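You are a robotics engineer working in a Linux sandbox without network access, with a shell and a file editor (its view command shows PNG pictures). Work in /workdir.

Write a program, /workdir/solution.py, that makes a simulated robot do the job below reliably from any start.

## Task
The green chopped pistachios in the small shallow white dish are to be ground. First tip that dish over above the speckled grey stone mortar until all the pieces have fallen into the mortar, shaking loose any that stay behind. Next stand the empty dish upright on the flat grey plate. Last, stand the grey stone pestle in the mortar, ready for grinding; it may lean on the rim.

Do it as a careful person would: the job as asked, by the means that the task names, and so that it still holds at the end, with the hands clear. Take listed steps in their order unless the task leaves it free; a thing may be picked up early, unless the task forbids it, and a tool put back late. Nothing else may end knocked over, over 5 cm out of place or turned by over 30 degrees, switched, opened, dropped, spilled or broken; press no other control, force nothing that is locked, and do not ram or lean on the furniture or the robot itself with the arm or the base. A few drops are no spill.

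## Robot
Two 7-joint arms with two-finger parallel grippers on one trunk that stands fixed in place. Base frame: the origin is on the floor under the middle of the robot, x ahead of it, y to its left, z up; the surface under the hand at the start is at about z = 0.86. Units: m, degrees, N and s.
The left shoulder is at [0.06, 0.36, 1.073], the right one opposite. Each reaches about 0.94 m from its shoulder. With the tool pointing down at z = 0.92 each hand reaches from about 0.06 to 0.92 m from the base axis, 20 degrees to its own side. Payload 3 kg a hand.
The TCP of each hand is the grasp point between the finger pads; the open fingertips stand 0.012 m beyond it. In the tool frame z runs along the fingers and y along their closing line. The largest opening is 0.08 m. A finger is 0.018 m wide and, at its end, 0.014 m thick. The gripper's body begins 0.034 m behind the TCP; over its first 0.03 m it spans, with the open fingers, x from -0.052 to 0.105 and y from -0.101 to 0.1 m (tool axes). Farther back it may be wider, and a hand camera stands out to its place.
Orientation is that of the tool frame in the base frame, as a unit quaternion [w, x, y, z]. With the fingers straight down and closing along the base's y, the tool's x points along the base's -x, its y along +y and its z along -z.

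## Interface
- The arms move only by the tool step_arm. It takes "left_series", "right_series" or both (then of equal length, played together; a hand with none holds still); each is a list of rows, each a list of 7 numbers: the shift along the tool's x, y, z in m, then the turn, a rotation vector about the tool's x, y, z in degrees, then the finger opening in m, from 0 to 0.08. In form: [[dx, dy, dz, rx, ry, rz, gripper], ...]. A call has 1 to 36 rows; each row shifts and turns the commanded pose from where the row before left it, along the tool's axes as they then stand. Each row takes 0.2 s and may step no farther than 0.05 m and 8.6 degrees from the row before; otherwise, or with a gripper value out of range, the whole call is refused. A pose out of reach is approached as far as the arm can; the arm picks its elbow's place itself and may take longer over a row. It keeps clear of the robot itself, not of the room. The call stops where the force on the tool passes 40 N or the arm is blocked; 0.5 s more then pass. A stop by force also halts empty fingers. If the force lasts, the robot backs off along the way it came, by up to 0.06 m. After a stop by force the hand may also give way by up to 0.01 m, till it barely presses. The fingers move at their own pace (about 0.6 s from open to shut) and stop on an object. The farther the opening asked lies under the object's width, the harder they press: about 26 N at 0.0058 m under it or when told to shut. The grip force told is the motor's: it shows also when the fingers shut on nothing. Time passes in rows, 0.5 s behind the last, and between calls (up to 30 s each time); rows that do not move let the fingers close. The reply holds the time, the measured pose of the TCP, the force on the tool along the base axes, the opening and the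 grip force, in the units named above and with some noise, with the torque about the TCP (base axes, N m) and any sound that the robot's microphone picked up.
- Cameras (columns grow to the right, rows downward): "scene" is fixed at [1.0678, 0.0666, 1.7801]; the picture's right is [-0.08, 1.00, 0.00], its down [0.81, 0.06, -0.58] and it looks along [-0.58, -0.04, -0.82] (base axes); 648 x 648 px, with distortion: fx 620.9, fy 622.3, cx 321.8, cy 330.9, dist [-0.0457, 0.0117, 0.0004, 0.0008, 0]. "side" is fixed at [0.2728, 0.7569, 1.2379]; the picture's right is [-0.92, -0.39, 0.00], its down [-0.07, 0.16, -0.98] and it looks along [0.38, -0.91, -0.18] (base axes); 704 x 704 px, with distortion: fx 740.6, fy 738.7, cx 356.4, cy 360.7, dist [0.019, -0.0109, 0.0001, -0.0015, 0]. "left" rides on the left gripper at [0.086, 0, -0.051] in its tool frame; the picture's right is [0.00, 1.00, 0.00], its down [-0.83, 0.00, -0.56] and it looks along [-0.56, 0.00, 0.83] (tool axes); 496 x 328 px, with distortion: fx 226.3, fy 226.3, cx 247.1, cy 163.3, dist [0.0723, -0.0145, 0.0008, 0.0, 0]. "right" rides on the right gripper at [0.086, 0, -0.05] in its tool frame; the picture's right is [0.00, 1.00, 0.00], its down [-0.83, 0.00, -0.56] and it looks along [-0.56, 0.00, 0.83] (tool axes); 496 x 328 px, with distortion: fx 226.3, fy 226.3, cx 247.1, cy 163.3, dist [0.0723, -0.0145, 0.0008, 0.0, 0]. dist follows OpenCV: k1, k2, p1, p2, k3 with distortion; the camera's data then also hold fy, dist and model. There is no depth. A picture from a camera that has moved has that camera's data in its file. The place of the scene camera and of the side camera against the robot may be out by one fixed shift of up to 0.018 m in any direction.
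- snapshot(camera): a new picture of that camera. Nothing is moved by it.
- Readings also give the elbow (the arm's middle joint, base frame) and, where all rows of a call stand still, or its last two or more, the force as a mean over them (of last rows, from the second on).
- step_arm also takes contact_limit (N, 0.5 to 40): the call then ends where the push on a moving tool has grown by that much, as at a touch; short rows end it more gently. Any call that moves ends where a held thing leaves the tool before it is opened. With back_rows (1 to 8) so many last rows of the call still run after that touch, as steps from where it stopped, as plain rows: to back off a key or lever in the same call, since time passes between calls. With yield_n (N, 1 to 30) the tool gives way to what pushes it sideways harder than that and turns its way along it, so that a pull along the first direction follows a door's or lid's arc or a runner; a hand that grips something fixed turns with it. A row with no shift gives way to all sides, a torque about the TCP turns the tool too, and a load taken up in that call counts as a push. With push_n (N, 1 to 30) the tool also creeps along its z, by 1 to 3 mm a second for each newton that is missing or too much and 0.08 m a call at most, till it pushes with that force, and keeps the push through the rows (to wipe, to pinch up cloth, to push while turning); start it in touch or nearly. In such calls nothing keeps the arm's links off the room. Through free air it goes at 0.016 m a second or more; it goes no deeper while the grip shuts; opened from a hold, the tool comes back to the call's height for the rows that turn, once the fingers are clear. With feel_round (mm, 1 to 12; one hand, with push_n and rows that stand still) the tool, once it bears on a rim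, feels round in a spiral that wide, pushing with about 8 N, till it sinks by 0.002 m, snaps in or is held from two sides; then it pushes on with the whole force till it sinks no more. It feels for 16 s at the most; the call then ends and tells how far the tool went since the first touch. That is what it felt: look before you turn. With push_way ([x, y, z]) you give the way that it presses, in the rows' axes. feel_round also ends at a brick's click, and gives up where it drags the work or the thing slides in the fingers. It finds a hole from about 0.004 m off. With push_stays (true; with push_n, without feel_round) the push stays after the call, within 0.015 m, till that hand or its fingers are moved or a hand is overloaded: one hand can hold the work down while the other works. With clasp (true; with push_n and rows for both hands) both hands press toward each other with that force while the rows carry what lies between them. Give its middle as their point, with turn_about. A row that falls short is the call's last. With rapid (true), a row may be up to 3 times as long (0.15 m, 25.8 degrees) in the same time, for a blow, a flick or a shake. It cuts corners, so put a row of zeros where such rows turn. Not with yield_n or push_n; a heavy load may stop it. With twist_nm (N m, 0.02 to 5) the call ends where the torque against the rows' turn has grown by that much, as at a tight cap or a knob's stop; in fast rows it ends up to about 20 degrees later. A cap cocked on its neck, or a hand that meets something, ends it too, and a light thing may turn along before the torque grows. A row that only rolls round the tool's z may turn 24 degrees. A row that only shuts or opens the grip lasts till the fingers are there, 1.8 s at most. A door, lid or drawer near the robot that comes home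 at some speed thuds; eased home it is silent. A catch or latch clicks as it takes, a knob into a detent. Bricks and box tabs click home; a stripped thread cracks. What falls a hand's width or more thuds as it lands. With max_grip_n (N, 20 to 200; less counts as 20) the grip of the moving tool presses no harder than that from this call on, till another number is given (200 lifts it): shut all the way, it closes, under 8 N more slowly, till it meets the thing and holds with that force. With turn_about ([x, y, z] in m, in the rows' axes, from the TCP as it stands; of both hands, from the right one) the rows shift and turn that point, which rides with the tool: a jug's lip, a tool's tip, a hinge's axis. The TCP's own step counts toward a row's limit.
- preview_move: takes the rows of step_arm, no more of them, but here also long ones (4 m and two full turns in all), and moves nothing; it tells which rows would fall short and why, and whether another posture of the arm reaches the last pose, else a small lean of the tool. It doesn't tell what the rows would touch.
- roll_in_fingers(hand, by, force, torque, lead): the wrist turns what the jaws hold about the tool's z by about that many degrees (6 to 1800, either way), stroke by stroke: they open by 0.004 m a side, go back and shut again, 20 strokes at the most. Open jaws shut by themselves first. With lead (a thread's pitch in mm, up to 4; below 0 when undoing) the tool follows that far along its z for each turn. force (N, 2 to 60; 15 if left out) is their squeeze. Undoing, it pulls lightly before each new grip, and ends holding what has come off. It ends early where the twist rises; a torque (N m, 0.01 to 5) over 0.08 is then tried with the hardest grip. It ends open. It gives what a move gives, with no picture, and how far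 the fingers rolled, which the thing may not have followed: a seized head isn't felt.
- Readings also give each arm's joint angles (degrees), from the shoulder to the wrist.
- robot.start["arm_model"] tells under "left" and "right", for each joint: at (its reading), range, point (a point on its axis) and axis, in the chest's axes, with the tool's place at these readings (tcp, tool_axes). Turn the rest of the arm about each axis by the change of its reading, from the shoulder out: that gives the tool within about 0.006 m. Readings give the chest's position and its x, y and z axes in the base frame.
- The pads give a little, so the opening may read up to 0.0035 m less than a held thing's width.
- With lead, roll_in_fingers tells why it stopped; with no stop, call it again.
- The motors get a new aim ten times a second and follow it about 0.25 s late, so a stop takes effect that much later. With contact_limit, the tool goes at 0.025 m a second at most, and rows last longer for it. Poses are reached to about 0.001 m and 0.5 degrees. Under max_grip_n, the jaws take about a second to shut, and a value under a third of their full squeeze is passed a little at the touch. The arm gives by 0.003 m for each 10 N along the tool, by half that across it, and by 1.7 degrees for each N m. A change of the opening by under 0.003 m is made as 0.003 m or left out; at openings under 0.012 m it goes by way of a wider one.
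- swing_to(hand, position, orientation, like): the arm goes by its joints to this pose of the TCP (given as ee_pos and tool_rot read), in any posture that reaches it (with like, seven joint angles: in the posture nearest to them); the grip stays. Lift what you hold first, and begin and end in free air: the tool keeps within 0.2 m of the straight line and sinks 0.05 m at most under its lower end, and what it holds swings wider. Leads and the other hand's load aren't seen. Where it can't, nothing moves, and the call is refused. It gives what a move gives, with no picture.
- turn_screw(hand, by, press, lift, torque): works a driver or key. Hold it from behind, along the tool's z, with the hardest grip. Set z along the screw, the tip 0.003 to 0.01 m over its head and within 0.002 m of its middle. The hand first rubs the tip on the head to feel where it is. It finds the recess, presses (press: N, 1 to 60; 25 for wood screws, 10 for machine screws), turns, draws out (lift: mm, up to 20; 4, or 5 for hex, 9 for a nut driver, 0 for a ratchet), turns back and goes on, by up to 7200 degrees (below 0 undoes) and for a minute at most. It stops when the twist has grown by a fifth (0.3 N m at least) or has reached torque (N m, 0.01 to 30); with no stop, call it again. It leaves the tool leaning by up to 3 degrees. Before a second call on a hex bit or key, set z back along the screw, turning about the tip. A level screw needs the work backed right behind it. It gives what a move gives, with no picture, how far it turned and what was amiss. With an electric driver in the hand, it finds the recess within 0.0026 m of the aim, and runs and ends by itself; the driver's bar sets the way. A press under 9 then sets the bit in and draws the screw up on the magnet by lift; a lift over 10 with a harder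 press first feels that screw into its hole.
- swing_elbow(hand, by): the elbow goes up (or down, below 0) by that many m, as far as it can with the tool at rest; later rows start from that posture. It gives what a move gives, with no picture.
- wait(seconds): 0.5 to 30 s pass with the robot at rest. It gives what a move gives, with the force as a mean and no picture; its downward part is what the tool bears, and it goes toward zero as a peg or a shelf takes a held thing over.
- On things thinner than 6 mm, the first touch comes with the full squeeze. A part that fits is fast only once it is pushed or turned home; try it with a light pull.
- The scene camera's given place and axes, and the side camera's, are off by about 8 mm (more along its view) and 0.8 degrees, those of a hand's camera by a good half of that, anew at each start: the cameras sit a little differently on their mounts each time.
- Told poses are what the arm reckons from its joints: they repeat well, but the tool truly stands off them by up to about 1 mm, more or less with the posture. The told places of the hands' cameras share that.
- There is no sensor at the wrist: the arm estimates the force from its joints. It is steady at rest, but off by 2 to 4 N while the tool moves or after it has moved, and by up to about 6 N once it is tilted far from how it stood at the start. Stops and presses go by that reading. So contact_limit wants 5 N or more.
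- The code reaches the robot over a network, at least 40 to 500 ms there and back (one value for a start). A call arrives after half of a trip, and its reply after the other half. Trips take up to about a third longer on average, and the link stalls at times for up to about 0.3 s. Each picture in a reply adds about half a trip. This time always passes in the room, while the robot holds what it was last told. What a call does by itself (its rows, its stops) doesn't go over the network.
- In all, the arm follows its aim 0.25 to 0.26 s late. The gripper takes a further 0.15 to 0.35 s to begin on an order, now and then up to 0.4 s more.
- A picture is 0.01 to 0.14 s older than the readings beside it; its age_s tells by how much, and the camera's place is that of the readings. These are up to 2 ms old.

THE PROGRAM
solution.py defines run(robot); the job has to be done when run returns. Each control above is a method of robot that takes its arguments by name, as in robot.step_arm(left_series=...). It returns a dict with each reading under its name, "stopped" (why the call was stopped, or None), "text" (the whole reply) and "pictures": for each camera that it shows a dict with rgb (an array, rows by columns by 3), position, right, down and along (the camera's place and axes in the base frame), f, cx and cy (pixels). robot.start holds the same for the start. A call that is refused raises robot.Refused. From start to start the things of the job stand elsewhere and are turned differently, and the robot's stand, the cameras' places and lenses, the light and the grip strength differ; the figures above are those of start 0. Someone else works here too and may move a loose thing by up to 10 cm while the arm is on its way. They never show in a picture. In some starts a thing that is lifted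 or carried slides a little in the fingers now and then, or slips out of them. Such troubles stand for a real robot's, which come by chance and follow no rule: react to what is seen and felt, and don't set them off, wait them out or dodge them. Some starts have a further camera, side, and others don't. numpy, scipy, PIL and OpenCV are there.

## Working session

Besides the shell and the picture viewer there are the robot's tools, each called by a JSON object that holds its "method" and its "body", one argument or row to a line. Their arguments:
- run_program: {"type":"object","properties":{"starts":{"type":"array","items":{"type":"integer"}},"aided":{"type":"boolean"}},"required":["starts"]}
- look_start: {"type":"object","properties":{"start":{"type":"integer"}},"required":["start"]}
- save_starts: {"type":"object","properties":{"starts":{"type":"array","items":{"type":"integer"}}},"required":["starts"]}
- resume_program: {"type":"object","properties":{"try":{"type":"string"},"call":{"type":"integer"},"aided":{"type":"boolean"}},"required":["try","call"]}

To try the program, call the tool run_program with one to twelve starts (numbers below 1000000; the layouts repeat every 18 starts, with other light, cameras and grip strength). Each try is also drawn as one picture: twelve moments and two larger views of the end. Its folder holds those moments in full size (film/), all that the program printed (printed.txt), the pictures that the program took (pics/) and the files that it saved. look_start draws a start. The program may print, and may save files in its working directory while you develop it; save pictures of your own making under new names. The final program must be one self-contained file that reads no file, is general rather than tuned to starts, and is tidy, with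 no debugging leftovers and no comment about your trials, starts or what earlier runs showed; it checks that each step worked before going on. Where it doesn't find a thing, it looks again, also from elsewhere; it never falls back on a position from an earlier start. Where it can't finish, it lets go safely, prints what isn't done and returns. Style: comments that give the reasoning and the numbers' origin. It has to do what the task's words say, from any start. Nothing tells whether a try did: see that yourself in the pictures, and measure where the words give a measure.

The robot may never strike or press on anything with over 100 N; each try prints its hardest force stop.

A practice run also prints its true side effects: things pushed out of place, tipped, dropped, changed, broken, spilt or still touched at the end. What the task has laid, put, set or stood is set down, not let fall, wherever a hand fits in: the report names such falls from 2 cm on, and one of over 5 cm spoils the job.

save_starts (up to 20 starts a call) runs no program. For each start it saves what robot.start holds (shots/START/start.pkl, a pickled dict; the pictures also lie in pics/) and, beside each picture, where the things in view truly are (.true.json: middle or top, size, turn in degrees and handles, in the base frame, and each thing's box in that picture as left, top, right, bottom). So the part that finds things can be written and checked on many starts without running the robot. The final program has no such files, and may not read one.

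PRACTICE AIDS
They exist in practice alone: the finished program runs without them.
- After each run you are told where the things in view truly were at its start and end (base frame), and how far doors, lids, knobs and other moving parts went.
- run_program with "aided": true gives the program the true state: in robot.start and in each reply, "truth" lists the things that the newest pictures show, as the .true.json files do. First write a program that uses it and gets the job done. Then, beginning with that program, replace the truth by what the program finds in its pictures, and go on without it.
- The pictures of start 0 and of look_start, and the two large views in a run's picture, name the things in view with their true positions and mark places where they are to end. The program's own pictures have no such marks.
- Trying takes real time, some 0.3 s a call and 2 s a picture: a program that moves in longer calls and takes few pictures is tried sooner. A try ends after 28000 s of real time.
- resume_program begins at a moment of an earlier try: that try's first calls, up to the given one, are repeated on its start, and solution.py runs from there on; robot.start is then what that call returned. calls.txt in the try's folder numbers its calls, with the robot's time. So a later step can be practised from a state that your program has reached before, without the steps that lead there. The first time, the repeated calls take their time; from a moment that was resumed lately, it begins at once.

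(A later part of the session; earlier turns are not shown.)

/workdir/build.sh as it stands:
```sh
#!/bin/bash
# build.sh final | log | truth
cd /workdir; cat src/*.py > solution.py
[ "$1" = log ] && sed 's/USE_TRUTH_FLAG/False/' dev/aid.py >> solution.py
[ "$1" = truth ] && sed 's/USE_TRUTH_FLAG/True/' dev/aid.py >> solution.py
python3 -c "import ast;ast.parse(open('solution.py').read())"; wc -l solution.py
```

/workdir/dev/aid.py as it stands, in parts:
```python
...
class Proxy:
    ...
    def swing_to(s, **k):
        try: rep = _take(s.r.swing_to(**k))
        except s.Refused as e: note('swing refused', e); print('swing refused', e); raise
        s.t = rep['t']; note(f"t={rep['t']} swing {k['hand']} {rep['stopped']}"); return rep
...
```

```bash
cd /workdir && sed -n 1,290p src/e_job.py
```

```text
# ---------------------------------------------------------------- the table, and getting about over it

CELL = 0.005
CELLS = on_table(places(CELL)).reshape(*[len(np.arange(low, high, CELL)) for low, high in AREA], 3)
LOW_CLUTTER, TALL_CLUTTER = 0.05, 0.125         # heights taken for small things, and for those over 0.14 m wide
PASSAGE = TABLE + 0.13                          # what travels stays above this: over the mortar and tall clutter


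def disc(radius):
    return cv2.getStructuringElement(cv2.MORPH_ELLIPSE, (2 * round(radius / CELL) + 1,) * 2)


def distances(mask):
    """For each cell, how far off the nearest marked one is."""
    return ndimage.distance_transform_edt(~mask) * CELL if mask.any() else np.ones(mask.shape)


def cell_values(grid, points):
    return ndimage.map_coordinates(grid, np.moveaxis(points[..., :2] - CELLS[0, 0, :2], -1, 0) / CELL, order=1, mode='nearest')


def middle(name, place):
    return place[:3, 3] + place[:3, 0] * (PESTLE_MIDDLE if name == 'pestle' else 0)


def blocked(tools, target, centres, radii):
    """For cameras on tools at these poses: the share of a target's surroundings that is out of view or behind balls."""
    eyes = carried(tools, CAMERA[None])
    rays = target + heading(np.arange(0.0, 360, 45)) * 0.07 + UP * 0.04 - eyes
    sight = tools[:, None, :3, :3] @ turn(Y, -28) @ UP
    offsets = centres.reshape(-1, 3) - eyes[:, :, None]
    along = (dot(offsets, rays[:, :, None]) / dot(rays, rays)[:, :, None]).clip(0, 1)
    behind = norm(offsets - along * rays[:, :, None], axis=-1).reshape(len(tools), -1, len(centres), len(radii)) < radii
    astray = (angle_between(rays, sight) > 24) | (norm(rays, axis=-1) > 0.58)
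    return (behind.any(-1) | astray[..., None]).mean((1, 2))


class Workplace:
    """What is known of the things and the arms, how it is kept up to date, and how the arms get about."""

    def __init__(self, robot):
        self.robot = robot
        self.arms = [Arm(robot, 'left'), Arm(robot, 'right')]
        self.at = {}                            # pose of each thing, as last seen standing
        self.doubted = set()                    # things that have to be looked for before the next step
        self.holder = self.hold = None          # the arm that holds a thing, and its Hold
        self.as_taken = self.in_hand = None     # that thing's pose in the tool frame, at first and now
        self.poured = self.pestle_put_in = False
        self.low_clutter = self.tall_clutter = self.inland = np.ones(CELLS.shape[:2])

    @property
    def held(self):
        return self.hold.name if self.hold else None

    def slipped(self):
        return self.hold is not None and self.holder.width < self.hold.widths[0] / 2

    def other(self, arm):
        return self.arms[arm is self.arms[0]]

    def offset(self, name, other):
        """Level distance between two things."""
        return apart(self.at[name][:3, 3], self.at[other][:3, 3]) if name in self.at and other in self.at else np.inf

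    def view(self, arm, picture=None):
        """A hand camera's picture, with the robot's own parts left out."""
        picture = picture or self.robot.snapshot(camera=arm.side)['pictures'][arm.side]
        view = View(picture, arm.pose[:3, :3] @ arm.camera_shift)
        view.hide_balls(*self.other(arm).body())
        view.hide_balls(*[part[:FINGERS] for part in arm.body()])
        return view

    def views(self):
        return [self.view(arm) for arm in self.arms]

    def survey(self):
        """Set the hand cameras right, find the four things and map the rest of the table."""
        views = []
        for arm in self.arms:
            picture = self.robot.start['pictures'].get(arm.side) or self.robot.snapshot(camera=arm.side)['pictures'][arm.side]
            arm.camera_shift = camera_shift(View(picture), arm.pose, arm.width)
            views.append(self.view(arm, picture))
        unseen = [name for name in RESTING if not self.sight(name, views)]
        self.map_table(views + [view for name in unseen for view in self.locate(name)])

    def find(self, name, view, near):
        """The best fit of a thing in a view, and its score, which is 1 or more for a sure one."""
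        # Stone would be taken for stone, and the dish may stand on the plate.
        others = {'pestle': {'mortar'}, 'plate': {'dish'}}.get(name, set()) & self.at.keys() - {self.held}
        bodies = [hull(other, self.at[other]) for other in others]
        if self.held:
            bodies.append(hull(self.held, self.holder.pose @ self.in_hand))
        if name == 'pestle' and self.pestle_put_in:
            standing = find_standing_pestle(view.without(bodies, 0.25), self.at['mortar'])
            if standing[1] >= 1:
                return standing
        view = view.without(bodies, 0.85 if near is None else 0.55)
        if name == 'dish':
            on_plate = 'plate' in self.at and near is not None and apart(near, self.at['plate'][:3, 3]) < PLATE_R
            return find_dish(view, near, not self.poured, PLATE_FLOOR * on_plate)
        return {'mortar': find_mortar, 'plate': find_plate, 'pestle': find_lying_pestle}[name](view, near)

    def sight(self, name, views, near=None):
        """Search these views for a thing, and note its place if it shows."""
        place, score = max((self.find(name, view, near) for view in views), key=lambda fit: fit[1])
        if score >= 1:
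            self.at[name] = place
            self.doubted.discard(name)
        return score >= 1

    def locate(self, name):
        """Look for a thing from here, from several sides of its last place, and all over the table; gives the views."""
        last = [middle(name, self.at[name])] if name in self.at else []
        if last and self.sight(name, views := self.views(), last[0]):
            return views
        tried = [arm.aim[:3, 3] for arm in self.arms]
        for number, spot in enumerate(last * 3 + list(on_table(lattice((0.6, 0.8), (0.2, 0.0, -0.25))))):
            paths = shift(spot * [1, 1, 0] + UP * TABLE) @ lookouts([0.33, 0.40], [10, 25, 40])
            options = []
            for arm in self.arms:
                if arm is not self.holder:
                    centres, radii = self.other(arm).body()
                    costs = self.rate(arm, paths, OPEN) + 5 * blocked(paths[:, 0], spot, centres[None], radii)
                    costs += 4 * np.exp(-cdist(paths[:, 0, :3, 3], tried) / 0.08).sum(1)
                    options += zip(costs, itertools.repeat(arm), paths)
            with contextlib.suppress(OutOfReach):
                arm = self.set_out(options)[1]
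                tried.append(arm.aim[:3, 3])
                if self.sight(name, views := [self.view(arm)], spot if number < 3 * len(last) else None):
                    return views
        raise Failure(f'the {name} cannot be found')

    def check(self, name, *views):
        """Look whether a thing is still in its place, right before a move that depends on that."""
        before = self.at[name]
        if not self.sight(name, views, middle(name, before)):
            self.doubted.add(name)
            raise Trouble(f'the {name} does not show where it was')
        if apart(*[carried(place, COLUMNS[name][:, :3]) for place in (before, self.at[name])]).max() > 0.02:
            raise Trouble(f'the {name} is no longer where it was')

    def check_grip(self):
        """Feel that the thing is still held, and see how it now sits in the fingers; gives the view."""
        arm = self.holder
        if self.slipped():
            raise Trouble(f'the {self.held} has slipped out')
        view = self.view(arm)
        in_hand, score = fit_held(self.held, view, arm.pose, self.as_taken)
        if score >= 1:
            self.in_hand = in_hand
        return view

    def map_table(self, views):
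        """Mark as clutter what no view shows as bare table, and measure the bare room round the mortar."""
        bare = np.zeros(CELLS.shape[:2], bool)
        busy = bare.copy()
        for view in views:
            seen, plain = view.sample(CELLS, view.plain)
            # Specks and veins go first; closing then fills the outlines of white bowls.
            rough = cv2.morphologyEx((seen & (plain < 0.5)).astype(np.uint8), cv2.MORPH_OPEN, np.ones((2, 2)))
            rough = cv2.morphologyEx(rough, cv2.MORPH_CLOSE, disc(0.015)) > 0
            bare |= seen & ~rough
            for name, place in self.at.items():
                view.hide(hull(name, place))
            busy |= rough & view.sample(CELLS)[0]
        clutter = cv2.morphologyEx((busy & ~bare).astype(np.uint8), cv2.MORPH_OPEN, disc(0.01))      # drops the table's edges
        self.low_clutter = distances(clutter > 0)
        self.tall_clutter = distances(cv2.morphologyEx(cv2.morphologyEx(clutter, cv2.MORPH_CLOSE, disc(0.04)), cv2.MORPH_OPEN, disc(0.07)) > 0)
        # The table top is taken to be the hull of the bare patch that the mortar stands in.
        patches = ndimage.label(distances(~bare) > 0.012)[0]
        counts = np.bincount(patches[apart(CELLS, self.at['mortar'][:3, 3]) < 0.15], minlength=2)
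        top = np.zeros(bare.shape, np.uint8)
        if patches.any():
            cv2.fillConvexPoly(top, cv2.convexHull(cv2.findNonZero((patches == counts[1:].argmax() + 1).astype(np.uint8))), 1)
        self.inland = distances(top == 0)

    def obstacles(self, gone=None):
        """(name, top, radius) of the columns of the things that stand on the table."""
        for name in sorted((self.at.keys() & COLUMNS.keys()) - {gone, self.held}):
            for top, radius in zip(carried(self.at[name], COLUMNS[name][:, :3]), COLUMNS[name][:, 3]):
                yield name, top, radius

    def room(self, points, gone=None):
        """How much bare table there is round these points."""
        return np.min([cell_values(np.minimum(self.low_clutter, self.inland), points)]
                      + [apart(points, top) - radius for _, top, radius in self.obstacles(gone)], 0)

    def rate(self, arm, paths, opening, target=None, gone=None, joints=None, avoid=None):
        """A cost for each tool path, infinite if it is out of reach or hits something.

        The fingers may come near the target, and the thing that is gone (or held) is not in the way.
        """
        postures, costs = arm.postures(paths, joints)
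        centres, radii = arm.balls(postures, opening)
        height = centres[..., 2]
        gaps = height - TABLE - radii
        gaps[..., :FINGERS] = np.inf
        for name, top, radius in self.obstacles(gone):
            gap = np.hypot((apart(centres, top) - radius).clip(0), (height - top[2]).clip(0)) - radii
            first = FINGERS if name == target else 0
            gaps[..., first:] = np.minimum(gaps, gap)[..., first:]
        gaps = gaps.min(1)
        costs += np.where(gaps.min(1) < 0.002, np.inf, np.exp(-gaps.clip(0) / 0.012).sum(1))
        # The clutter's heights are only assumed, so it makes a path dear but not impossible.
        for grid, top, weight in ((self.low_clutter, LOW_CLUTTER, 1.0), (self.tall_clutter, TALL_CLUTTER, 0.2)):
            gaps = np.hypot(cell_values(grid, centres), (height - TABLE - top).clip(0)) - radii
            costs += weight * np.exp(-gaps.min(1).clip(-0.015) / 0.012).sum(1)
        if avoid is not None:
            gaps = np.array([(cdist(path.reshape(-1, 3), avoid[0]) - avoid[1] - np.tile(radii, len(path))[:, None]).min() for path in centres])
            costs += np.where(gaps < 0.025, np.inf, 2 * np.exp(-gaps.clip(0) / 0.04))
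        return costs

    def travel_height(self, arm):
        """How high the TCP has to be for whatever hangs from the hand to pass over everything."""
        below = arm.aim[2, 3] - hull(self.held, arm.aim @ self.in_hand)[:, 2].min() if arm is self.holder else 0.03
        return max([PASSAGE] + [top[2] + 0.04 for _, top, _ in self.obstacles()]) + below

    def way_to(self, arm, path, avoid=None):
        """The better way to a path's first pose; None if there is none."""
        ways = arm.ways_to(path[0], self.travel_height(arm))
        _, costs = arm.postures(np.concatenate([ways[:, 1:], [path] * 2], 1), arm.joints)
        if avoid is not None:
            costs += self.rate(arm, ways[:, 1:], arm.opening, joints=arm.joints, avoid=avoid)
        return ways[costs.argmin()] if np.isfinite(costs.min()) else None

    def stand_by(self, arm, busy, path, watched):
        """Bring the idle arm out of the busy one's path, and to where it has the watched thing in view."""
        centres, radii = busy.balls(busy.postures(path[None], busy.joints)[0][0], busy.opening)
        if arm is self.holder:
            # It must not tilt what it holds.
            spots = [arm.aim, *[pose(arm.aim[:3, :3], spot[:3, 3]) for spot in (arm.rest, arm.aside)]]
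        else:
            spots = [arm.aim, arm.rest, arm.aside]
            if watched:
                spots += list((shift(self.at[watched][:3, 3]) @ lookouts([0.38, 0.48], [30, 45]))[:, 0])
        spots = np.array(spots)
        costs = self.rate(arm, spots[:, None], arm.opening, avoid=(centres.reshape(-1, 3), np.tile(radii, len(centres))))
        costs += 2 * norm((spots - arm.aim)[:, :3, 3], axis=1) + 0.5 * (np.arange(len(spots)) > 0)
        if watched:
            costs += 5 * blocked(spots, self.at[watched][:3, 3], centres[-3:], radii)
        for index in np.argsort(costs)[:8]:
            if not np.isfinite(costs[index]):
                break
            if index == 0:
                return True
            way = self.way_to(arm, spots[index:index + 1], busy.body())
            if way is not None and arm.reaches(way):
                arm.go([*way, spots[index]], STEADY if arm is self.holder else BRISK)
                return True
        return False

    def set_out(self, options, watched=None):
        """Go to the start of the cheapest (cost, arm, tool path, ...) that the robot can follow, and give that option."""
        for option in sorted((option for option in options if np.isfinite(option[0])), key=lambda option: option[0])[:10]:
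            arm, path = option[1:3]
            way = self.way_to(arm, path)
            if way is None:
                continue
            whole = np.concatenate([way, path])
            if self.stand_by(self.other(arm), arm, whole, watched) and arm.reaches(whole):
                arm.go([*way, path[0]], STEADY if arm is self.holder else BRISK)
                return option
        raise OutOfReach('there is no way for the hand to its next place')


# ---------------------------------------------------------------- the job

ROUNDS = 25                                     # steps in all, repeated ones included
POURS = 3                                       # what sticks through so many is left in the dish
SHAKES = (0.02, 0.035, 0.045)                   # ever longer strokes


class Job(Workplace):

    def __init__(self, robot):
        super().__init__(robot)
        self.pours = self.regrips = 0
        self.empty = False
        self.way_up = None                      # the tool path by which the held thing was taken

    def tools(self, goal, paths, in_hand=None):
        """The tool poses that take the held thing along paths to a goal."""
        return self.at[goal] @ paths @ inv(self.in_hand if in_hand is None else in_hand)

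    def outlook(self, arm, name, grip, goal, paths):
        """Cost of the best path on to a goal, if the thing is taken with this grip."""
        return self.rate(arm, self.tools(goal, paths, inv(grip)), 0.01, goal, gone=name).min()
```

```bash
cd /workdir && sed -n 290,560p src/e_job.py
```

```text
    def take(self, hold, outlook, watched=None):
        """Pick a thing up with the arm and grip that suit both its place and the outlook on what comes next."""
        name, ideal = hold.name, hold.grips[0]
        paths = np.array([hold.paths(grip) for grip in hold.grips])
        options = []
        for arm in self.arms:
            rated = self.rate(arm, self.at[name] @ np.concatenate(paths), hold.opening, name).reshape(paths.shape[:2])
            for grip, choices, costs in zip(hold.grips, paths, rated):
                if np.isfinite(costs.min()):
                    askew = angle_between(grip[:3, 2], ideal[:3, 2]) + np.degrees(np.arccos(min(abs(grip[:3, 1] @ ideal[:3, 1]), 1)))
                    # The camera sees most of a pestle from its thin end.
                    costs = costs + outlook(arm, grip) + 0.03 * askew + 0.5 * (name == 'pestle' and grip[0, 0] < 0)
                    options += [(cost, arm, self.at[name] @ path, grip, path) for cost, path in zip(costs, choices)]
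        _, arm, _, grip, path = self.set_out(options, watched)
        arm.grip(hold.opening)
        for pace in (STEADY, GENTLE):
            self.check(name, self.view(arm))
            arm.go(self.at[name] @ path[1], pace)
        self.doubted.add(name)
        path = self.at[name] @ path
        arm.go(path[2], GENTLE, contact_limit=TOUCH + 2)
        arm.grip(0.0)
        if hold is BY_RIM:
            path = self.better_pinch(arm, path)
        if not hold.widths[0] < arm.width < hold.widths[1]:
            raise Trouble(f'the grip on the {name} reads {arm.width:.4f} m')
        self.doubted.discard(name)
        self.holder, self.hold, self.way_up = arm, hold, path
        self.as_taken = self.in_hand = inv(hanging(grip) if hold is BY_THIN_END else grip)
        arm.go(path[3:-1], GENTLE)
        arm.go(path[-1], STEADY)

    def better_pinch(self, arm, path):
        """Pinch again higher if a fingertip is wedged in the bend, or half a flat on; gives the path so changed."""
        dish = self.at['dish']
        for low, high, choices in ((BY_RIM.widths[1], 0.012, lambda: [path @ back(0.002)]),
                                   (BY_RIM.widths[0], ASTRIDE, lambda: (dish @ spin(UP, [FLAT / 2, -FLAT / 2]) @ inv(dish))[:, None] @ path)):
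            if low < arm.width < high:
                paths = np.array(choices())
                costs = self.rate(arm, paths[:, 2:], BY_RIM.opening, 'dish', joints=arm.joints)
                if np.isfinite(costs.min()):
                    path = paths[costs.argmin()]
                    arm.grip(BY_RIM.opening)
                    arm.go(path[2], GENTLE)
                    arm.grip(0.0)
        return path

    def check_pinch(self):
        """The pads overlap the wall by 0.012 m.  A dish that has slid by a third of that is not safe to pour from."""
        slide = (carried(self.in_hand, -DISH_R * X[None]) - carried(self.as_taken, -DISH_R * X[None]))[0, 2]
        if self.regrips < 4 and (slide > 0.004 or self.holder.width < 0.0023):
            self.regrips += 1
            raise BadGrip(f'the dish has slid in the fingers by {slide:.3f} m')

    def carry(self, goal, paths):
        """Bring the held thing to the start of the best of these paths, and give that path."""
        tools = self.tools(goal, paths)
        costs = self.rate(self.holder, tools, self.holder.width, goal) + 25 * norm(paths[:, -1, :2, 3], axis=1)
        costs += 0.002 * norm(rotation_vector(tools[:, 0] @ inv(self.holder.aim)), axis=1)
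        return self.set_out(zip(costs, itertools.repeat(self.holder), tools, paths), goal if goal in COLUMNS else None)[3]

    def check_both(self, goal):
        """Look at the held thing and at its goal, which the idle hand's camera watches too."""
        own = self.check_grip()
        if goal in COLUMNS:
            self.check(goal, own, self.view(self.other(self.holder)))

    def lower(self, goal, place, leeway):
        """Down till the held thing is felt to stand, or is lower by the leeway than where it should; gives how high it is."""
        target = self.tools(goal, place)
        self.holder.move(shift(UP * -leeway) @ target, GENTLE, contact_limit=TOUCH)
        if self.slipped():
            raise Trouble(f'the {self.held} has slipped out')
        above = (self.holder.pose - target)[2, 3]
        if above > leeway + 0.008:
            self.doubted |= {goal} & COLUMNS.keys()
            raise Trouble(f'the {self.held} touched something {above:.3f} m too high')
        return above

    def release(self):
        arm, hold = self.holder, self.hold
        self.at[hold.name] = arm.pose @ self.in_hand
        self.doubted.add(hold.name)
        self.holder = self.hold = None
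        arm.grip(hold.opening)
        arm.go(arm.aim @ back(0.05), (0.01, 3))
        arm.go(arm.raised(arm.aim, max(self.travel_height(arm), arm.aim[2, 3] + 0.03)), STEADY)
        return arm

    def set_down(self, goal, paths):
        path = self.carry(goal, paths)
        for pace in (STEADY, GENTLE):
            self.check_both(goal)
            self.holder.go(self.tools(goal, path[1]), pace)
        self.lower(goal, path[2], 0.003)
        return self.release()

    def let_go(self):
        """Lay the pestle back as it was taken; stand the dish on a bare spot nearby that both arms reach well."""
        arm = self.holder
        if self.held == 'dish':
            reach = np.max([apart(CELLS, arm.shoulder) for arm in self.arms], 0)
            worth = 5 * self.room(CELLS).clip(max=0.10) - reach.clip(0.72) - 0.2 * apart(CELLS, arm.aim[:3, 3])
            self.at['spot'] = shift(CELLS.reshape(-1, 3)[worth.argmax()])
            self.set_down('spot', settings())
        elif self.held:
            way_down = self.way_up[:1:-1]
            self.set_out([(0, arm, way_down)])
            arm.move(way_down, GENTLE, contact_limit=2 * TOUCH)
            self.in_hand = inv(arm.pose) @ self.at['pestle']
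            self.release()

    def slide_pestle(self):
        """Draw the pestle over bare table to where its thin end can be taken."""
        slides = spin(Y, -PESTLE_SLOPE) @ SLIDES
        ends = self.at['pestle'] @ slides @ spin(Y, PESTLE_SLOPE)
        raised = np.concatenate([raisings(grip) for grip in BY_THIN_END.grips])
        costs = np.min([self.rate(arm, np.concatenate(ends[:, None, None] @ raised), BY_THIN_END.opening, gone='pestle')
                        .reshape(len(ends), -1).min(1) for arm in self.arms], 0).clip(max=20)
        swept = carried(np.array([between(self.at['pestle'], end, [0.25, 0.5, 0.75, 1]) for end in ends]), np.outer(PESTLE_BALLS[:, 0], X))
        room = self.room(swept, 'pestle') - PESTLE_BALLS[:, 1]
        room_now = self.room(carried(self.at['pestle'], np.outer(PESTLE_BALLS[:, 0], X)), 'pestle') - PESTLE_BALLS[:, 1]
        costs += np.where(room.min((1, 2)) < min(room_now.min(), 0.015), np.inf, 2 * np.exp(-room[:, -1].min(1) / 0.03))
        # Held by the bulb, the pestle trails its thin end on the table, so it can only be pulled.
        sideways = np.where(angle_between(SLIDES[:, :3, 3], -X) > 35, np.inf, 1.0)
        self.take(BY_ANY_PART, lambda arm, grip: costs + (sideways if grip[0, 3] < PESTLE_BALANCE / 2 else 0))
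        self.release()

    def pour(self):
        if not self.held:
            self.take(BY_RIM, lambda arm, grip: self.outlook(arm, 'dish', grip, 'mortar', pourings())
                      + min(self.outlook(arm, 'dish', grip, 'plate', platings()), 5), 'mortar')
        arm = self.holder
        self.check_grip()
        self.check_pinch()
        path = self.carry('mortar', pourings())
        for part, pace in ((path[:LAST_LOOK + 1], (0.012, 5)), (path[LAST_LOOK:], (0.005, 2))):
            self.check_both('mortar')
            self.check_pinch()
            arm.go(self.tools('mortar', part), pace)
        self.pours += 1
        self.poured = True
        for stroke in (*SHAKES, None):
            self.empty = not pieces_in(self.check_grip(), arm.pose @ self.in_hand)
            if self.empty or not stroke:
                break
            # Straight up and down, so that what comes loose falls into the mortar.
            arm.play(shift(np.outer([stroke, 0] * 4, UP)) @ self.tools('mortar', path[-1]))
        arm.go(self.tools('mortar', path[::-1]), STEADY)
        self.check_both('mortar')

    def stand_dish(self):
        if not self.held:
            self.take(BY_RIM, lambda arm, grip: min(self.outlook(arm, 'dish', grip, 'plate', platings()), 50), 'plate')
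        view = self.view(self.set_down('plate', platings()))
        self.doubted.add('plate')
        # From above, the whole inside shows.
        self.check('dish', view)
        self.empty = not pieces_in(view, self.at['dish'])

    def stand_pestle(self):
        if not self.held:
            try:
                self.take(BY_THIN_END, lambda arm, grip: self.outlook(arm, 'pestle', hanging(grip), 'mortar', standings(15)), 'mortar')
            except OutOfReach:
                return self.slide_pestle()
        arm = self.holder
        self.check_grip()
        path = self.carry('mortar', standings(np.degrees(np.arcsin((arm.pose @ self.in_hand)[2, 2]))))
        self.check_both('mortar')
        arm.go(self.tools('mortar', path[0]), GENTLE)
        arm.go(self.tools('mortar', path[1]), GENTLE, contact_limit=TOUCH)
        self.check('mortar', *self.views())
        # How far the pestle has slid in the fingers is hard to see, so there is much leeway.
        above = self.lower('mortar', path[2], 0.015)
        self.in_hand = shift(arm.pose[2, :3] * -above) @ self.in_hand
        arm.move(self.tools('mortar', path[3]), GENTLE, contact_limit=TOUCH)
        self.pestle_put_in = True
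        self.release()
        self.locate('pestle')
        self.retire()
        self.doubted |= {'dish', 'plate'}

    def dish_on_plate(self):
        """The plate's flat floor is 0.055 m in radius."""
        return self.held != 'dish' and self.offset('dish', 'plate') < 0.045

    def pestle_stands(self):
        return self.held != 'pestle' and self.offset('pestle', 'mortar') < MORTAR_BORE and self.at['pestle'][2, 0] > 0.5

    def next_step(self):
        if not self.empty and self.pours < POURS:
            return self.pour
        if not self.dish_on_plate():
            return self.stand_dish
        return None if self.pestle_stands() else self.stand_pestle

    def recover(self, trouble):
        """Back out of a step that went wrong."""
        if self.slipped():
            self.at[self.held] = self.holder.pose @ self.in_hand
            self.doubted.add(self.held)
            self.holder = self.hold = None
        if self.hold is BY_ANY_PART:
            self.release()
        for arm in self.arms:
            if arm is self.holder:
                if self.held == 'dish':
                    dish = arm.aim @ self.in_hand
                    arm.move(pose(turn(UP, twist(dish)), dish[:3, 3] + UP * 0.01) @ inv(self.in_hand), STEADY)
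                arm.move(shift(UP * max(self.travel_height(arm) - arm.aim[2, 3], 0)) @ arm.aim, STEADY)
            elif arm.aim[2, 3] < PASSAGE:
                arm.grip(min(max(arm.opening, arm.width + 0.015), OPEN))
                arm.move(arm.aim @ back(PASSAGE + 0.03 - arm.aim[2, 3]), STEADY)
        if isinstance(trouble, BadGrip):
            self.let_go()
        if isinstance(trouble, OutOfReach):
            self.retire()

    def retire(self):
        """Empty hands go back to where they began; one may have to wait for the other."""
        for arm in self.arms * 2:
            if arm is not self.holder:
                arm.swing_home()

    def work(self):
        self.survey()
        last = None
        for _ in range(ROUNDS):
            try:
                if last:
                    self.recover(last)
                last = None
                for name in sorted(self.doubted):
                    self.locate(name)
                if self.held != 'dish' and self.offset('dish', 'mortar') < MORTAR_R:
                    raise Failure('the dish lies in the mortar, where the fingers cannot get at it')
                step = self.next_step()
                if step is None:
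                    return
                step()
            except Trouble as trouble:
                print(f'Trying again: {trouble}.')
                last = trouble
        raise Failure('too many steps went wrong')

    def abandon(self):
        """Put down what is held: in a good place if that can be done, else on whatever is under it."""
        try:
            self.recover(BadGrip())
        except Trouble:
            if self.holder:
                self.holder.move(shift(UP * (TABLE + 0.02 - self.holder.aim[2, 3])) @ self.holder.aim, GENTLE, contact_limit=TOUCH)
                with contextlib.suppress(Trouble):
                    self.release()


def run(robot):
    job = Job(robot)
    try:
        job.work()
    except (Failure, Trouble) as failure:
        print(f'Giving up: {failure}.')
        job.abandon()
    job.retire()
    undone = [words for done, words in ((job.empty, 'the pistachios are not all in the mortar'),
                                        (job.dish_on_plate() and 'dish' not in job.doubted, 'the dish is not on the plate'),
                                        (job.pestle_stands() and 'pestle' not in job.doubted, 'the pestle does not stand in the mortar'))
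              if not done]
    print(f'Not done: {"; ".join(undone)}.' if undone else 'The job is done.')
```

```bash
cd /workdir && cat dev/aid.py dev/fake.py dev/common.py dev/tv.py dev/lm.py
```

```text
# ======== development wrapper: truth in place of sight, with a log
import pickle, time, sys
TRUTH = {}; LOG = []; JOB = []; CALLS = []
USE_TRUTH = USE_TRUTH_FLAG
def _take(rep):
    for t in rep.get('truth', []) or []:
        if 'centre' in t:
            n = 'dish' if t['name'].startswith('dish') else t['name'].split()[-1]
            if n in RESTING: TRUTH[n] = t
    return rep
def true_pose(name, T=None):
    t = (T or TRUTH)[name]; c = np.array(t['centre'])
    if name == 'dish': return shift(c + UP * 0.0145)
    if name == 'pestle':
        a = unit(np.array(t['handles'][0]) - c); az = bearing(a)
        R = turn(UP, az) @ turn(Y, PESTLE_SLOPE - t['tilt'] if a[2] > .2 else PESTLE_SLOPE)
        if a[2] > .2: R = turn(UP, az) @ turn(Y, -np.degrees(np.arcsin(a[2])) - 2)
        return pose(R, c - R[:, 0] * PESTLE_MIDDLE)
    return shift(on_table(c))
CENTRE = {'dish': UP * -0.0145, 'pestle': X * PESTLE_MIDDLE, 'mortar': UP * 0.045, 'plate': UP * 0.01}
def _err(name, p): return np.round(1000 * (carried(p, CENTRE[name][None])[0] - TRUTH[name]['centre']), 1) if name in TRUTH else ''
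def _tag():
    f = sys._getframe(2); tag = []
    while f.f_code.co_name not in ('run', 'work') and f.f_back:
        if f.f_code.co_name not in ('play', 'move', 'go', '<listcomp>', '<genexpr>', 'views'): tag.append(f.f_code.co_name)
        f = f.f_back
    return '<'.join(tag)
def note(*a): CALLS.append(' '.join(map(str, a)))
class Proxy:
    def __init__(s, r): s.r = r; s.start = _take(r.start); s.Refused = r.Refused; s.t = 0
    def step_arm(s, **k):
        rep = _take(s.r.step_arm(**k)); h = 'left' if 'left_series' in k else 'right'; s.t = rep['t']; extra = ''
        if JOB and JOB[0].held in TRUTH and JOB[0].holder.side == h:
            j = JOB[0]; P = pose(Rotation.from_quat(np.roll(rep[h + '_tool_rot'], -1)).as_matrix(), rep[h + '_ee_pos'])
            extra = f'held err={_err(j.held, P @ j.in_hand)} tilt={TRUTH[j.held]["tilt"]}'
        note(f"t={rep['t']} {h[0]} {_tag()} n={len(k[h+'_series'])} p={rep[h+'_ee_pos']} w={rep[h+'_width']} F={rep[h+'_force']} q={np.round(rep[h+'_joint angles']).astype(int)} {extra} {rep['stopped'] and rep['stopped'][:90] or ''}", [l for l in rep['text'].split('\n') if 'sound' in l or 'heard' in l] or '')
        return rep
    def swing_to(s, **k):
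        try: rep = _take(s.r.swing_to(**k))
        except s.Refused as e: note('swing refused', e); print('swing refused', e); raise
        s.t = rep['t']; note(f"t={rep['t']} swing {k['hand']} {rep['stopped']}"); return rep
    def preview_move(s, **k):
        rep = s.r.preview_move(**k)
        if 'short' in rep['text']: note('  preview', rep['text'][:200])
        return rep
    def snapshot(s, **k): return _take(s.r.snapshot(**k))
    def __getattr__(s, n): return getattr(s.r, n)
_view = Workplace.view
def view(self, arm, picture=None):
    picture = picture or self.robot.snapshot(camera=arm.side)['pictures'][arm.side]
    v = _view(self, arm, picture); JOB[:] = [self]
    v.number = len(LOG)
    LOG.append(dict(tag=_tag(), side=arm.side, picture=picture, clear=v.clear.copy(), shift=arm.camera_shift, tool=arm.pose, width=arm.width, truth=dict(TRUTH), t=self.robot.t, calls=[]))
    return v
Workplace.view = view
def _state(j): return dict(at=dict(j.at), held=j.held, holder_pose=j.holder and j.holder.pose, in_hand=j.in_hand, as_taken=j.as_taken, poured=j.poured, pestle_put_in=j.pestle_put_in)
_find = Workplace.find
def find(self, name, view, near):
    t0 = time.process_time()
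    out = ((true_pose(name), 1.0) if name in TRUTH else (np.eye(4), 0.)) if USE_TRUTH else _find(self, name, view, near)
    note(f'    find {name} #{view.number} {LOG[view.number]["side"]} q={out[1]:.2f} err={_err(name, out[0])} p={np.round(out[0][:3,3],3)} cpu={time.process_time()-t0:.1f}')
    LOG[view.number]['calls'].append(('find', name, near, _state(self), out))
    return out
Workplace.find = find
_fit_held = fit_held
def fit_held(name, view, tool, as_taken):
    t0 = time.process_time()
    if not USE_TRUTH: out = _fit_held(name, view, tool, as_taken)
    elif name == 'dish': out = (shift((inv(tool) @ shift(TRUTH[name]['centre']))[:3, 3] - carried(as_taken, CENTRE[name][None])[0]) @ as_taken, 1.0)
    else:
        t = TRUTH[name]; c = (inv(tool) @ shift(t['centre']))[:3, 3]; x = unit(-(c - UP * .003) * [1, 0, 1]); y = as_taken[:3, 1]
        out = (pose(np.c_[x, y, np.cross(x, y)], c * [1, 0, 1] - x * PESTLE_MIDDLE), 1.0)
    note(f'    held {name} #{view.number} q={out[1]:.2f} err={_err(name, tool @ out[0])} moved={np.round(1000 * (out[0] - as_taken)[:3, 3], 1)} cpu={time.process_time()-t0:.1f}')
    LOG[view.number]['calls'].append(('held', name, None, _state(JOB[0]), out))
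    return out
_pieces_in = pieces_in
def pieces_in(view, dish):
    out = _pieces_in(view, dish); note(f'    pieces #{view.number} {out}')
    LOG[view.number]['calls'].append(('pieces', 'dish', dish, _state(JOB[0]), out))
    return out
_print = print
def print(*a): note(*a); _print(f't={JOB[0].robot.t if JOB else 0}', *[str(x)[:150] for x in a])
_run = run
def run(robot):
    TRUTH.clear(); LOG.clear(); CALLS.clear(); JOB.clear()
    try: _run(Proxy(robot))
    finally:
        pickle.dump(LOG, open('log.pkl', 'wb')); open('trace.txt', 'w').write('\n'.join(CALLS) + '\n')
        if JOB: pickle.dump((JOB[0].low_clutter, JOB[0].tall_clutter, JOB[0].inland), open('maps.pkl', 'wb'))
        if 'pestle' in TRUTH: _print('pestle tilt', TRUTH['pestle']['tilt'])
"""kinematic stand-in for the robot, to exercise the planner offline"""
import sys,os,time; sys.path.insert(0,'dev'); from common import load,truth
src=open('solution.py').read(); G={}; exec(compile(src,'solution.py','exec'),G); globals().update(G); os.makedirs('/tmp/fake',exist_ok=True)
class Fake:
    class Refused(Exception): pass
    def __init__(s,n,moves={}):
        s.start=load(n); s.T=truth(n)
        for k,d in moves.items():
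            s.T[k]['centre']=list(np.add(s.T[k]['centre'],d))
            if k=='pestle': s.T[k]['handles']=[list(np.add(s.T[k]['handles'][0],d))]
        s.start['truth']=list(s.T.values()); s.arm={h:Arm(s,h) for h in('left','right')}; s.t=0; s.held=None
    def run(s,k,do):
        h='left' if 'left_series' in k else 'right'; a=s.arm[h]; p=a.pose; q=a.joints[None]; short=False
        for r in k[h+'_series']:
            if do: assert norm(r[:3])<.0501 and norm(r[3:6])<8.61,r
            p=p@pose(Rotation.from_rotvec(r[3:6],degrees=True).as_matrix(),r[:3]); q,m=a.solve(p[None],q,10); short|=m[0]>.002
        if not do: return {'text':'fall short' if short else 'ok'}
        a.pose=p; a.joints=q[0]; s.t+=.5+.2*len(k[h+'_series']); w=r[6]
        if w==0 and not s.held:
            n=min(('dish','pestle'),key=lambda n:apart(s.T[n]['centre'],p[:3,3])); s.held=(h,n,inv(p)@true_pose(n,s.T))
        elif s.held and s.held[0]==h:
            j=G['JOB'][0]; n=s.held[1]
            if w>0: s.held=None
            else:
                P=p@j.in_hand
                if n=='dish': s.T[n]=dict(s.T[n],centre=list(P[:3,3]-UP*.0145))
                else:
                    if abs(inv(j.in_hand)[0,3])>.08 and p[2,3]>1.03 and P[2,0]<.3: P=p@inv(hanging(inv(j.in_hand)))
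                    s.T[n]=dict(s.T[n],centre=list(P[:3,3]+P[:3,0]*PESTLE_MIDDLE),handles=[list(P[:3,3]+P[:3,0]*.09)])
        if w==0: w={'dish':.0035,'pestle':.027}[s.held[1]]
        return {'t':round(s.t,1),'text':'','stopped':None,h+'_ee_pos':np.round(p[:3,3],3).tolist(),h+'_tool_rot':np.roll(Rotation.from_matrix(p[:3,:3]).as_quat(),1),h+'_joint angles':q[0].round().tolist(),h+'_width':w,h+'_grip_force':0,h+'_force':0,'truth':list(s.T.values())}
    def step_arm(s,**k): return s.run(k,True)
    def preview_move(s,**k): return s.run(k,False)
    def snapshot(s,camera): return {'pictures':s.start['pictures']}
if __name__=='__main__':
    import io,contextlib
    for n in map(int,sys.argv[2:]):
        f=Fake(n); t=time.time(); b=io.StringIO(); cwd=os.getcwd(); os.chdir('/tmp/fake')
        try:
            with contextlib.redirect_stdout(b): run(f)
        finally:
            os.chdir(cwd); L=b.getvalue().split('\n')
            print('==',n,f'cpu {time.time()-t:.1f} sim {f.t:.0f} pics {len(G["LOG"])}'); print('\n'.join(l for l in L if l and (sys.argv[1]=='v' or l[0]!=' ' or 'preview' in l)))
import numpy as np, cv2, json, pickle
def project(cam,P):
    P=np.asarray(P,float)-np.asarray(cam['position'])
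    z=P@np.asarray(cam['along']); x=P@np.asarray(cam['right'])/z; y=P@np.asarray(cam['down'])/z
    k1,k2,p1,p2,k3=cam.get('dist',np.zeros(5)); r2=x*x+y*y; g=1+k1*r2+k2*r2*r2+k3*r2**3
    xd=x*g+2*p1*x*y+p2*(r2+2*x*x); yd=y*g+p1*(r2+2*y*y)+2*p2*x*y
    return np.stack([cam['f']*xd+cam['cx'],cam.get('fy',cam['f'])*yd+cam['cy']],-1)
def load(s): return pickle.load(open(f'/workdir/shots/{s}/start.pkl','rb'))
def truth(s):
    th={}
    for c in ['scene','left','right','side']:
        try: T=json.load(open(f'/workdir/shots/{s}/pics/000_{c}.true.json'))['things']
        except FileNotFoundError: continue
        for t in T:
            if 'centre' in t: th[t['name'].split()[-1] if 'dish' not in t['name'] else 'dish']=t
    return th
import sys,os,time; sys.path.insert(0,'dev')
from common import load,truth
exec(open('src/a_head.py').read()); exec(open('src/b_vision.py').read())
def quat2R(q): return Rotation.from_quat(q[1:]+q[:1]).as_matrix()
S=sorted(map(int,os.listdir('shots')))
import pickle
def crop(v,pts,S=380,mark=True,pad=.65):
    uv=v.project(pts); m=(uv.min(0)+uv.max(0))/2; h=(uv.max(0)-uv.min(0)).max()*pad
    k=S/(2*h); M=np.array([[k,0,S/2-k*m[0]],[0,k,S/2-k*m[1]]])
    im=cv2.warpAffine(v.rgb.astype(np.uint8),M,(S,S),flags=cv2.INTER_CUBIC)
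    for p in uv@M[:,:2].T+M[:,2]: cv2.circle(im,tuple(int(round(x)) for x in p),1,(255,0,0),-1)
    return im
def outline(f,*a):
    global stone_score
    keep=stone_score; got=[]
    stone_score=lambda v,p,n,c,w: got.append(p[0])
    f(*a); stone_score=keep; return got[0]
def sheet(ims,cols,out='pics/a.png'):
    while len(ims)%cols: ims.append(ims[0]*0)
    cv2.imwrite(out,np.vstack([np.hstack(ims[i:i+cols]) for i in range(0,len(ims),cols)])[:,:,::-1])
def label(im,t): cv2.putText(im,t,(3,14),0,.45,(255,255,0),1); return im
# lm.py run [indices] : montage of logged pictures
import sys,pickle,cv2,numpy as np
L=pickle.load(open(f'runs/{sys.argv[1]}/log.pkl','rb')); idx=list(map(int,sys.argv[2:])) or range(len(L)); ims=[]
for i in idx:
    e=L[i]; im=e['picture']['rgb'].copy(); cs,_=cv2.findContours(1-e['clear'],cv2.RETR_LIST,cv2.CHAIN_APPROX_NONE); cv2.drawContours(im,cs,-1,(255,0,255),1)
    cv2.putText(im,f"{i} {e['side']} t{e['t']} {e['tag'][:40]}",(3,14),0,.45,(255,255,0),1); ims.append(im)
C=4 if len(ims)>9 else 3 if len(ims)>4 else 2
while len(ims)%C: ims.append(ims[0]*0)
cv2.imwrite('pics/a.png',np.vstack([np.hstack(ims[i:i+C]) for i in range(0,len(ims),C)])[:,:,::-1])
```

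```bash
cd /workdir && python3 - <<'E'
s=open('dev/fake.py').read()
s=s.replace("""    def preview_move(s,**k)""","""    def swing_to(s,hand,position,orientation,like):
        a=s.arm[hand]; a.pose=a.rest; a.joints=np.array(like); s.t+=4; h=hand
        return {'t':round(s.t,1),'text':'','stopped':None,h+'_ee_pos':list(position),h+'_tool_rot':list(orientation),h+'_joint angles':like,h+'_width':.05,'truth':list(s.T.values())}
    def preview_move(s,**k)""").replace("'dish':.0035","'dish':.0045")
open('dev/fake.py','w').write(s)
E
./build.sh truth && time python3 dev/fake.py q 0 1 2 3 4 5 2>&1 | tail -40
```

```text
1397 solution.py
t=98.6 == 0 cpu 2.8 sim 99 pics 32
t=98.6 t=98.6 The job is done.
pestle tilt 0
t=95.2 == 1 cpu 2.6 sim 95 pics 32
t=95.2 t=95.2 The job is done.
pestle tilt 0
t=96.1 == 2 cpu 2.8 sim 96 pics 32
t=96.1 t=96.1 The job is done.
pestle tilt 0
t=102.5 == 3 cpu 3.2 sim 103 pics 32
t=102.5 t=102.5 The job is done.
pestle tilt 0
t=94.0 == 4 cpu 2.9 sim 94 pics 32
t=94.0 t=94.0 The job is done.
pestle tilt 0
t=101.1 == 5 cpu 2.9 sim 101 pics 32
t=101.1 t=101.1 The job is done.
pestle tilt 0
real	0m17.600s
user	0m17.448s
sys	0m0.219s
```

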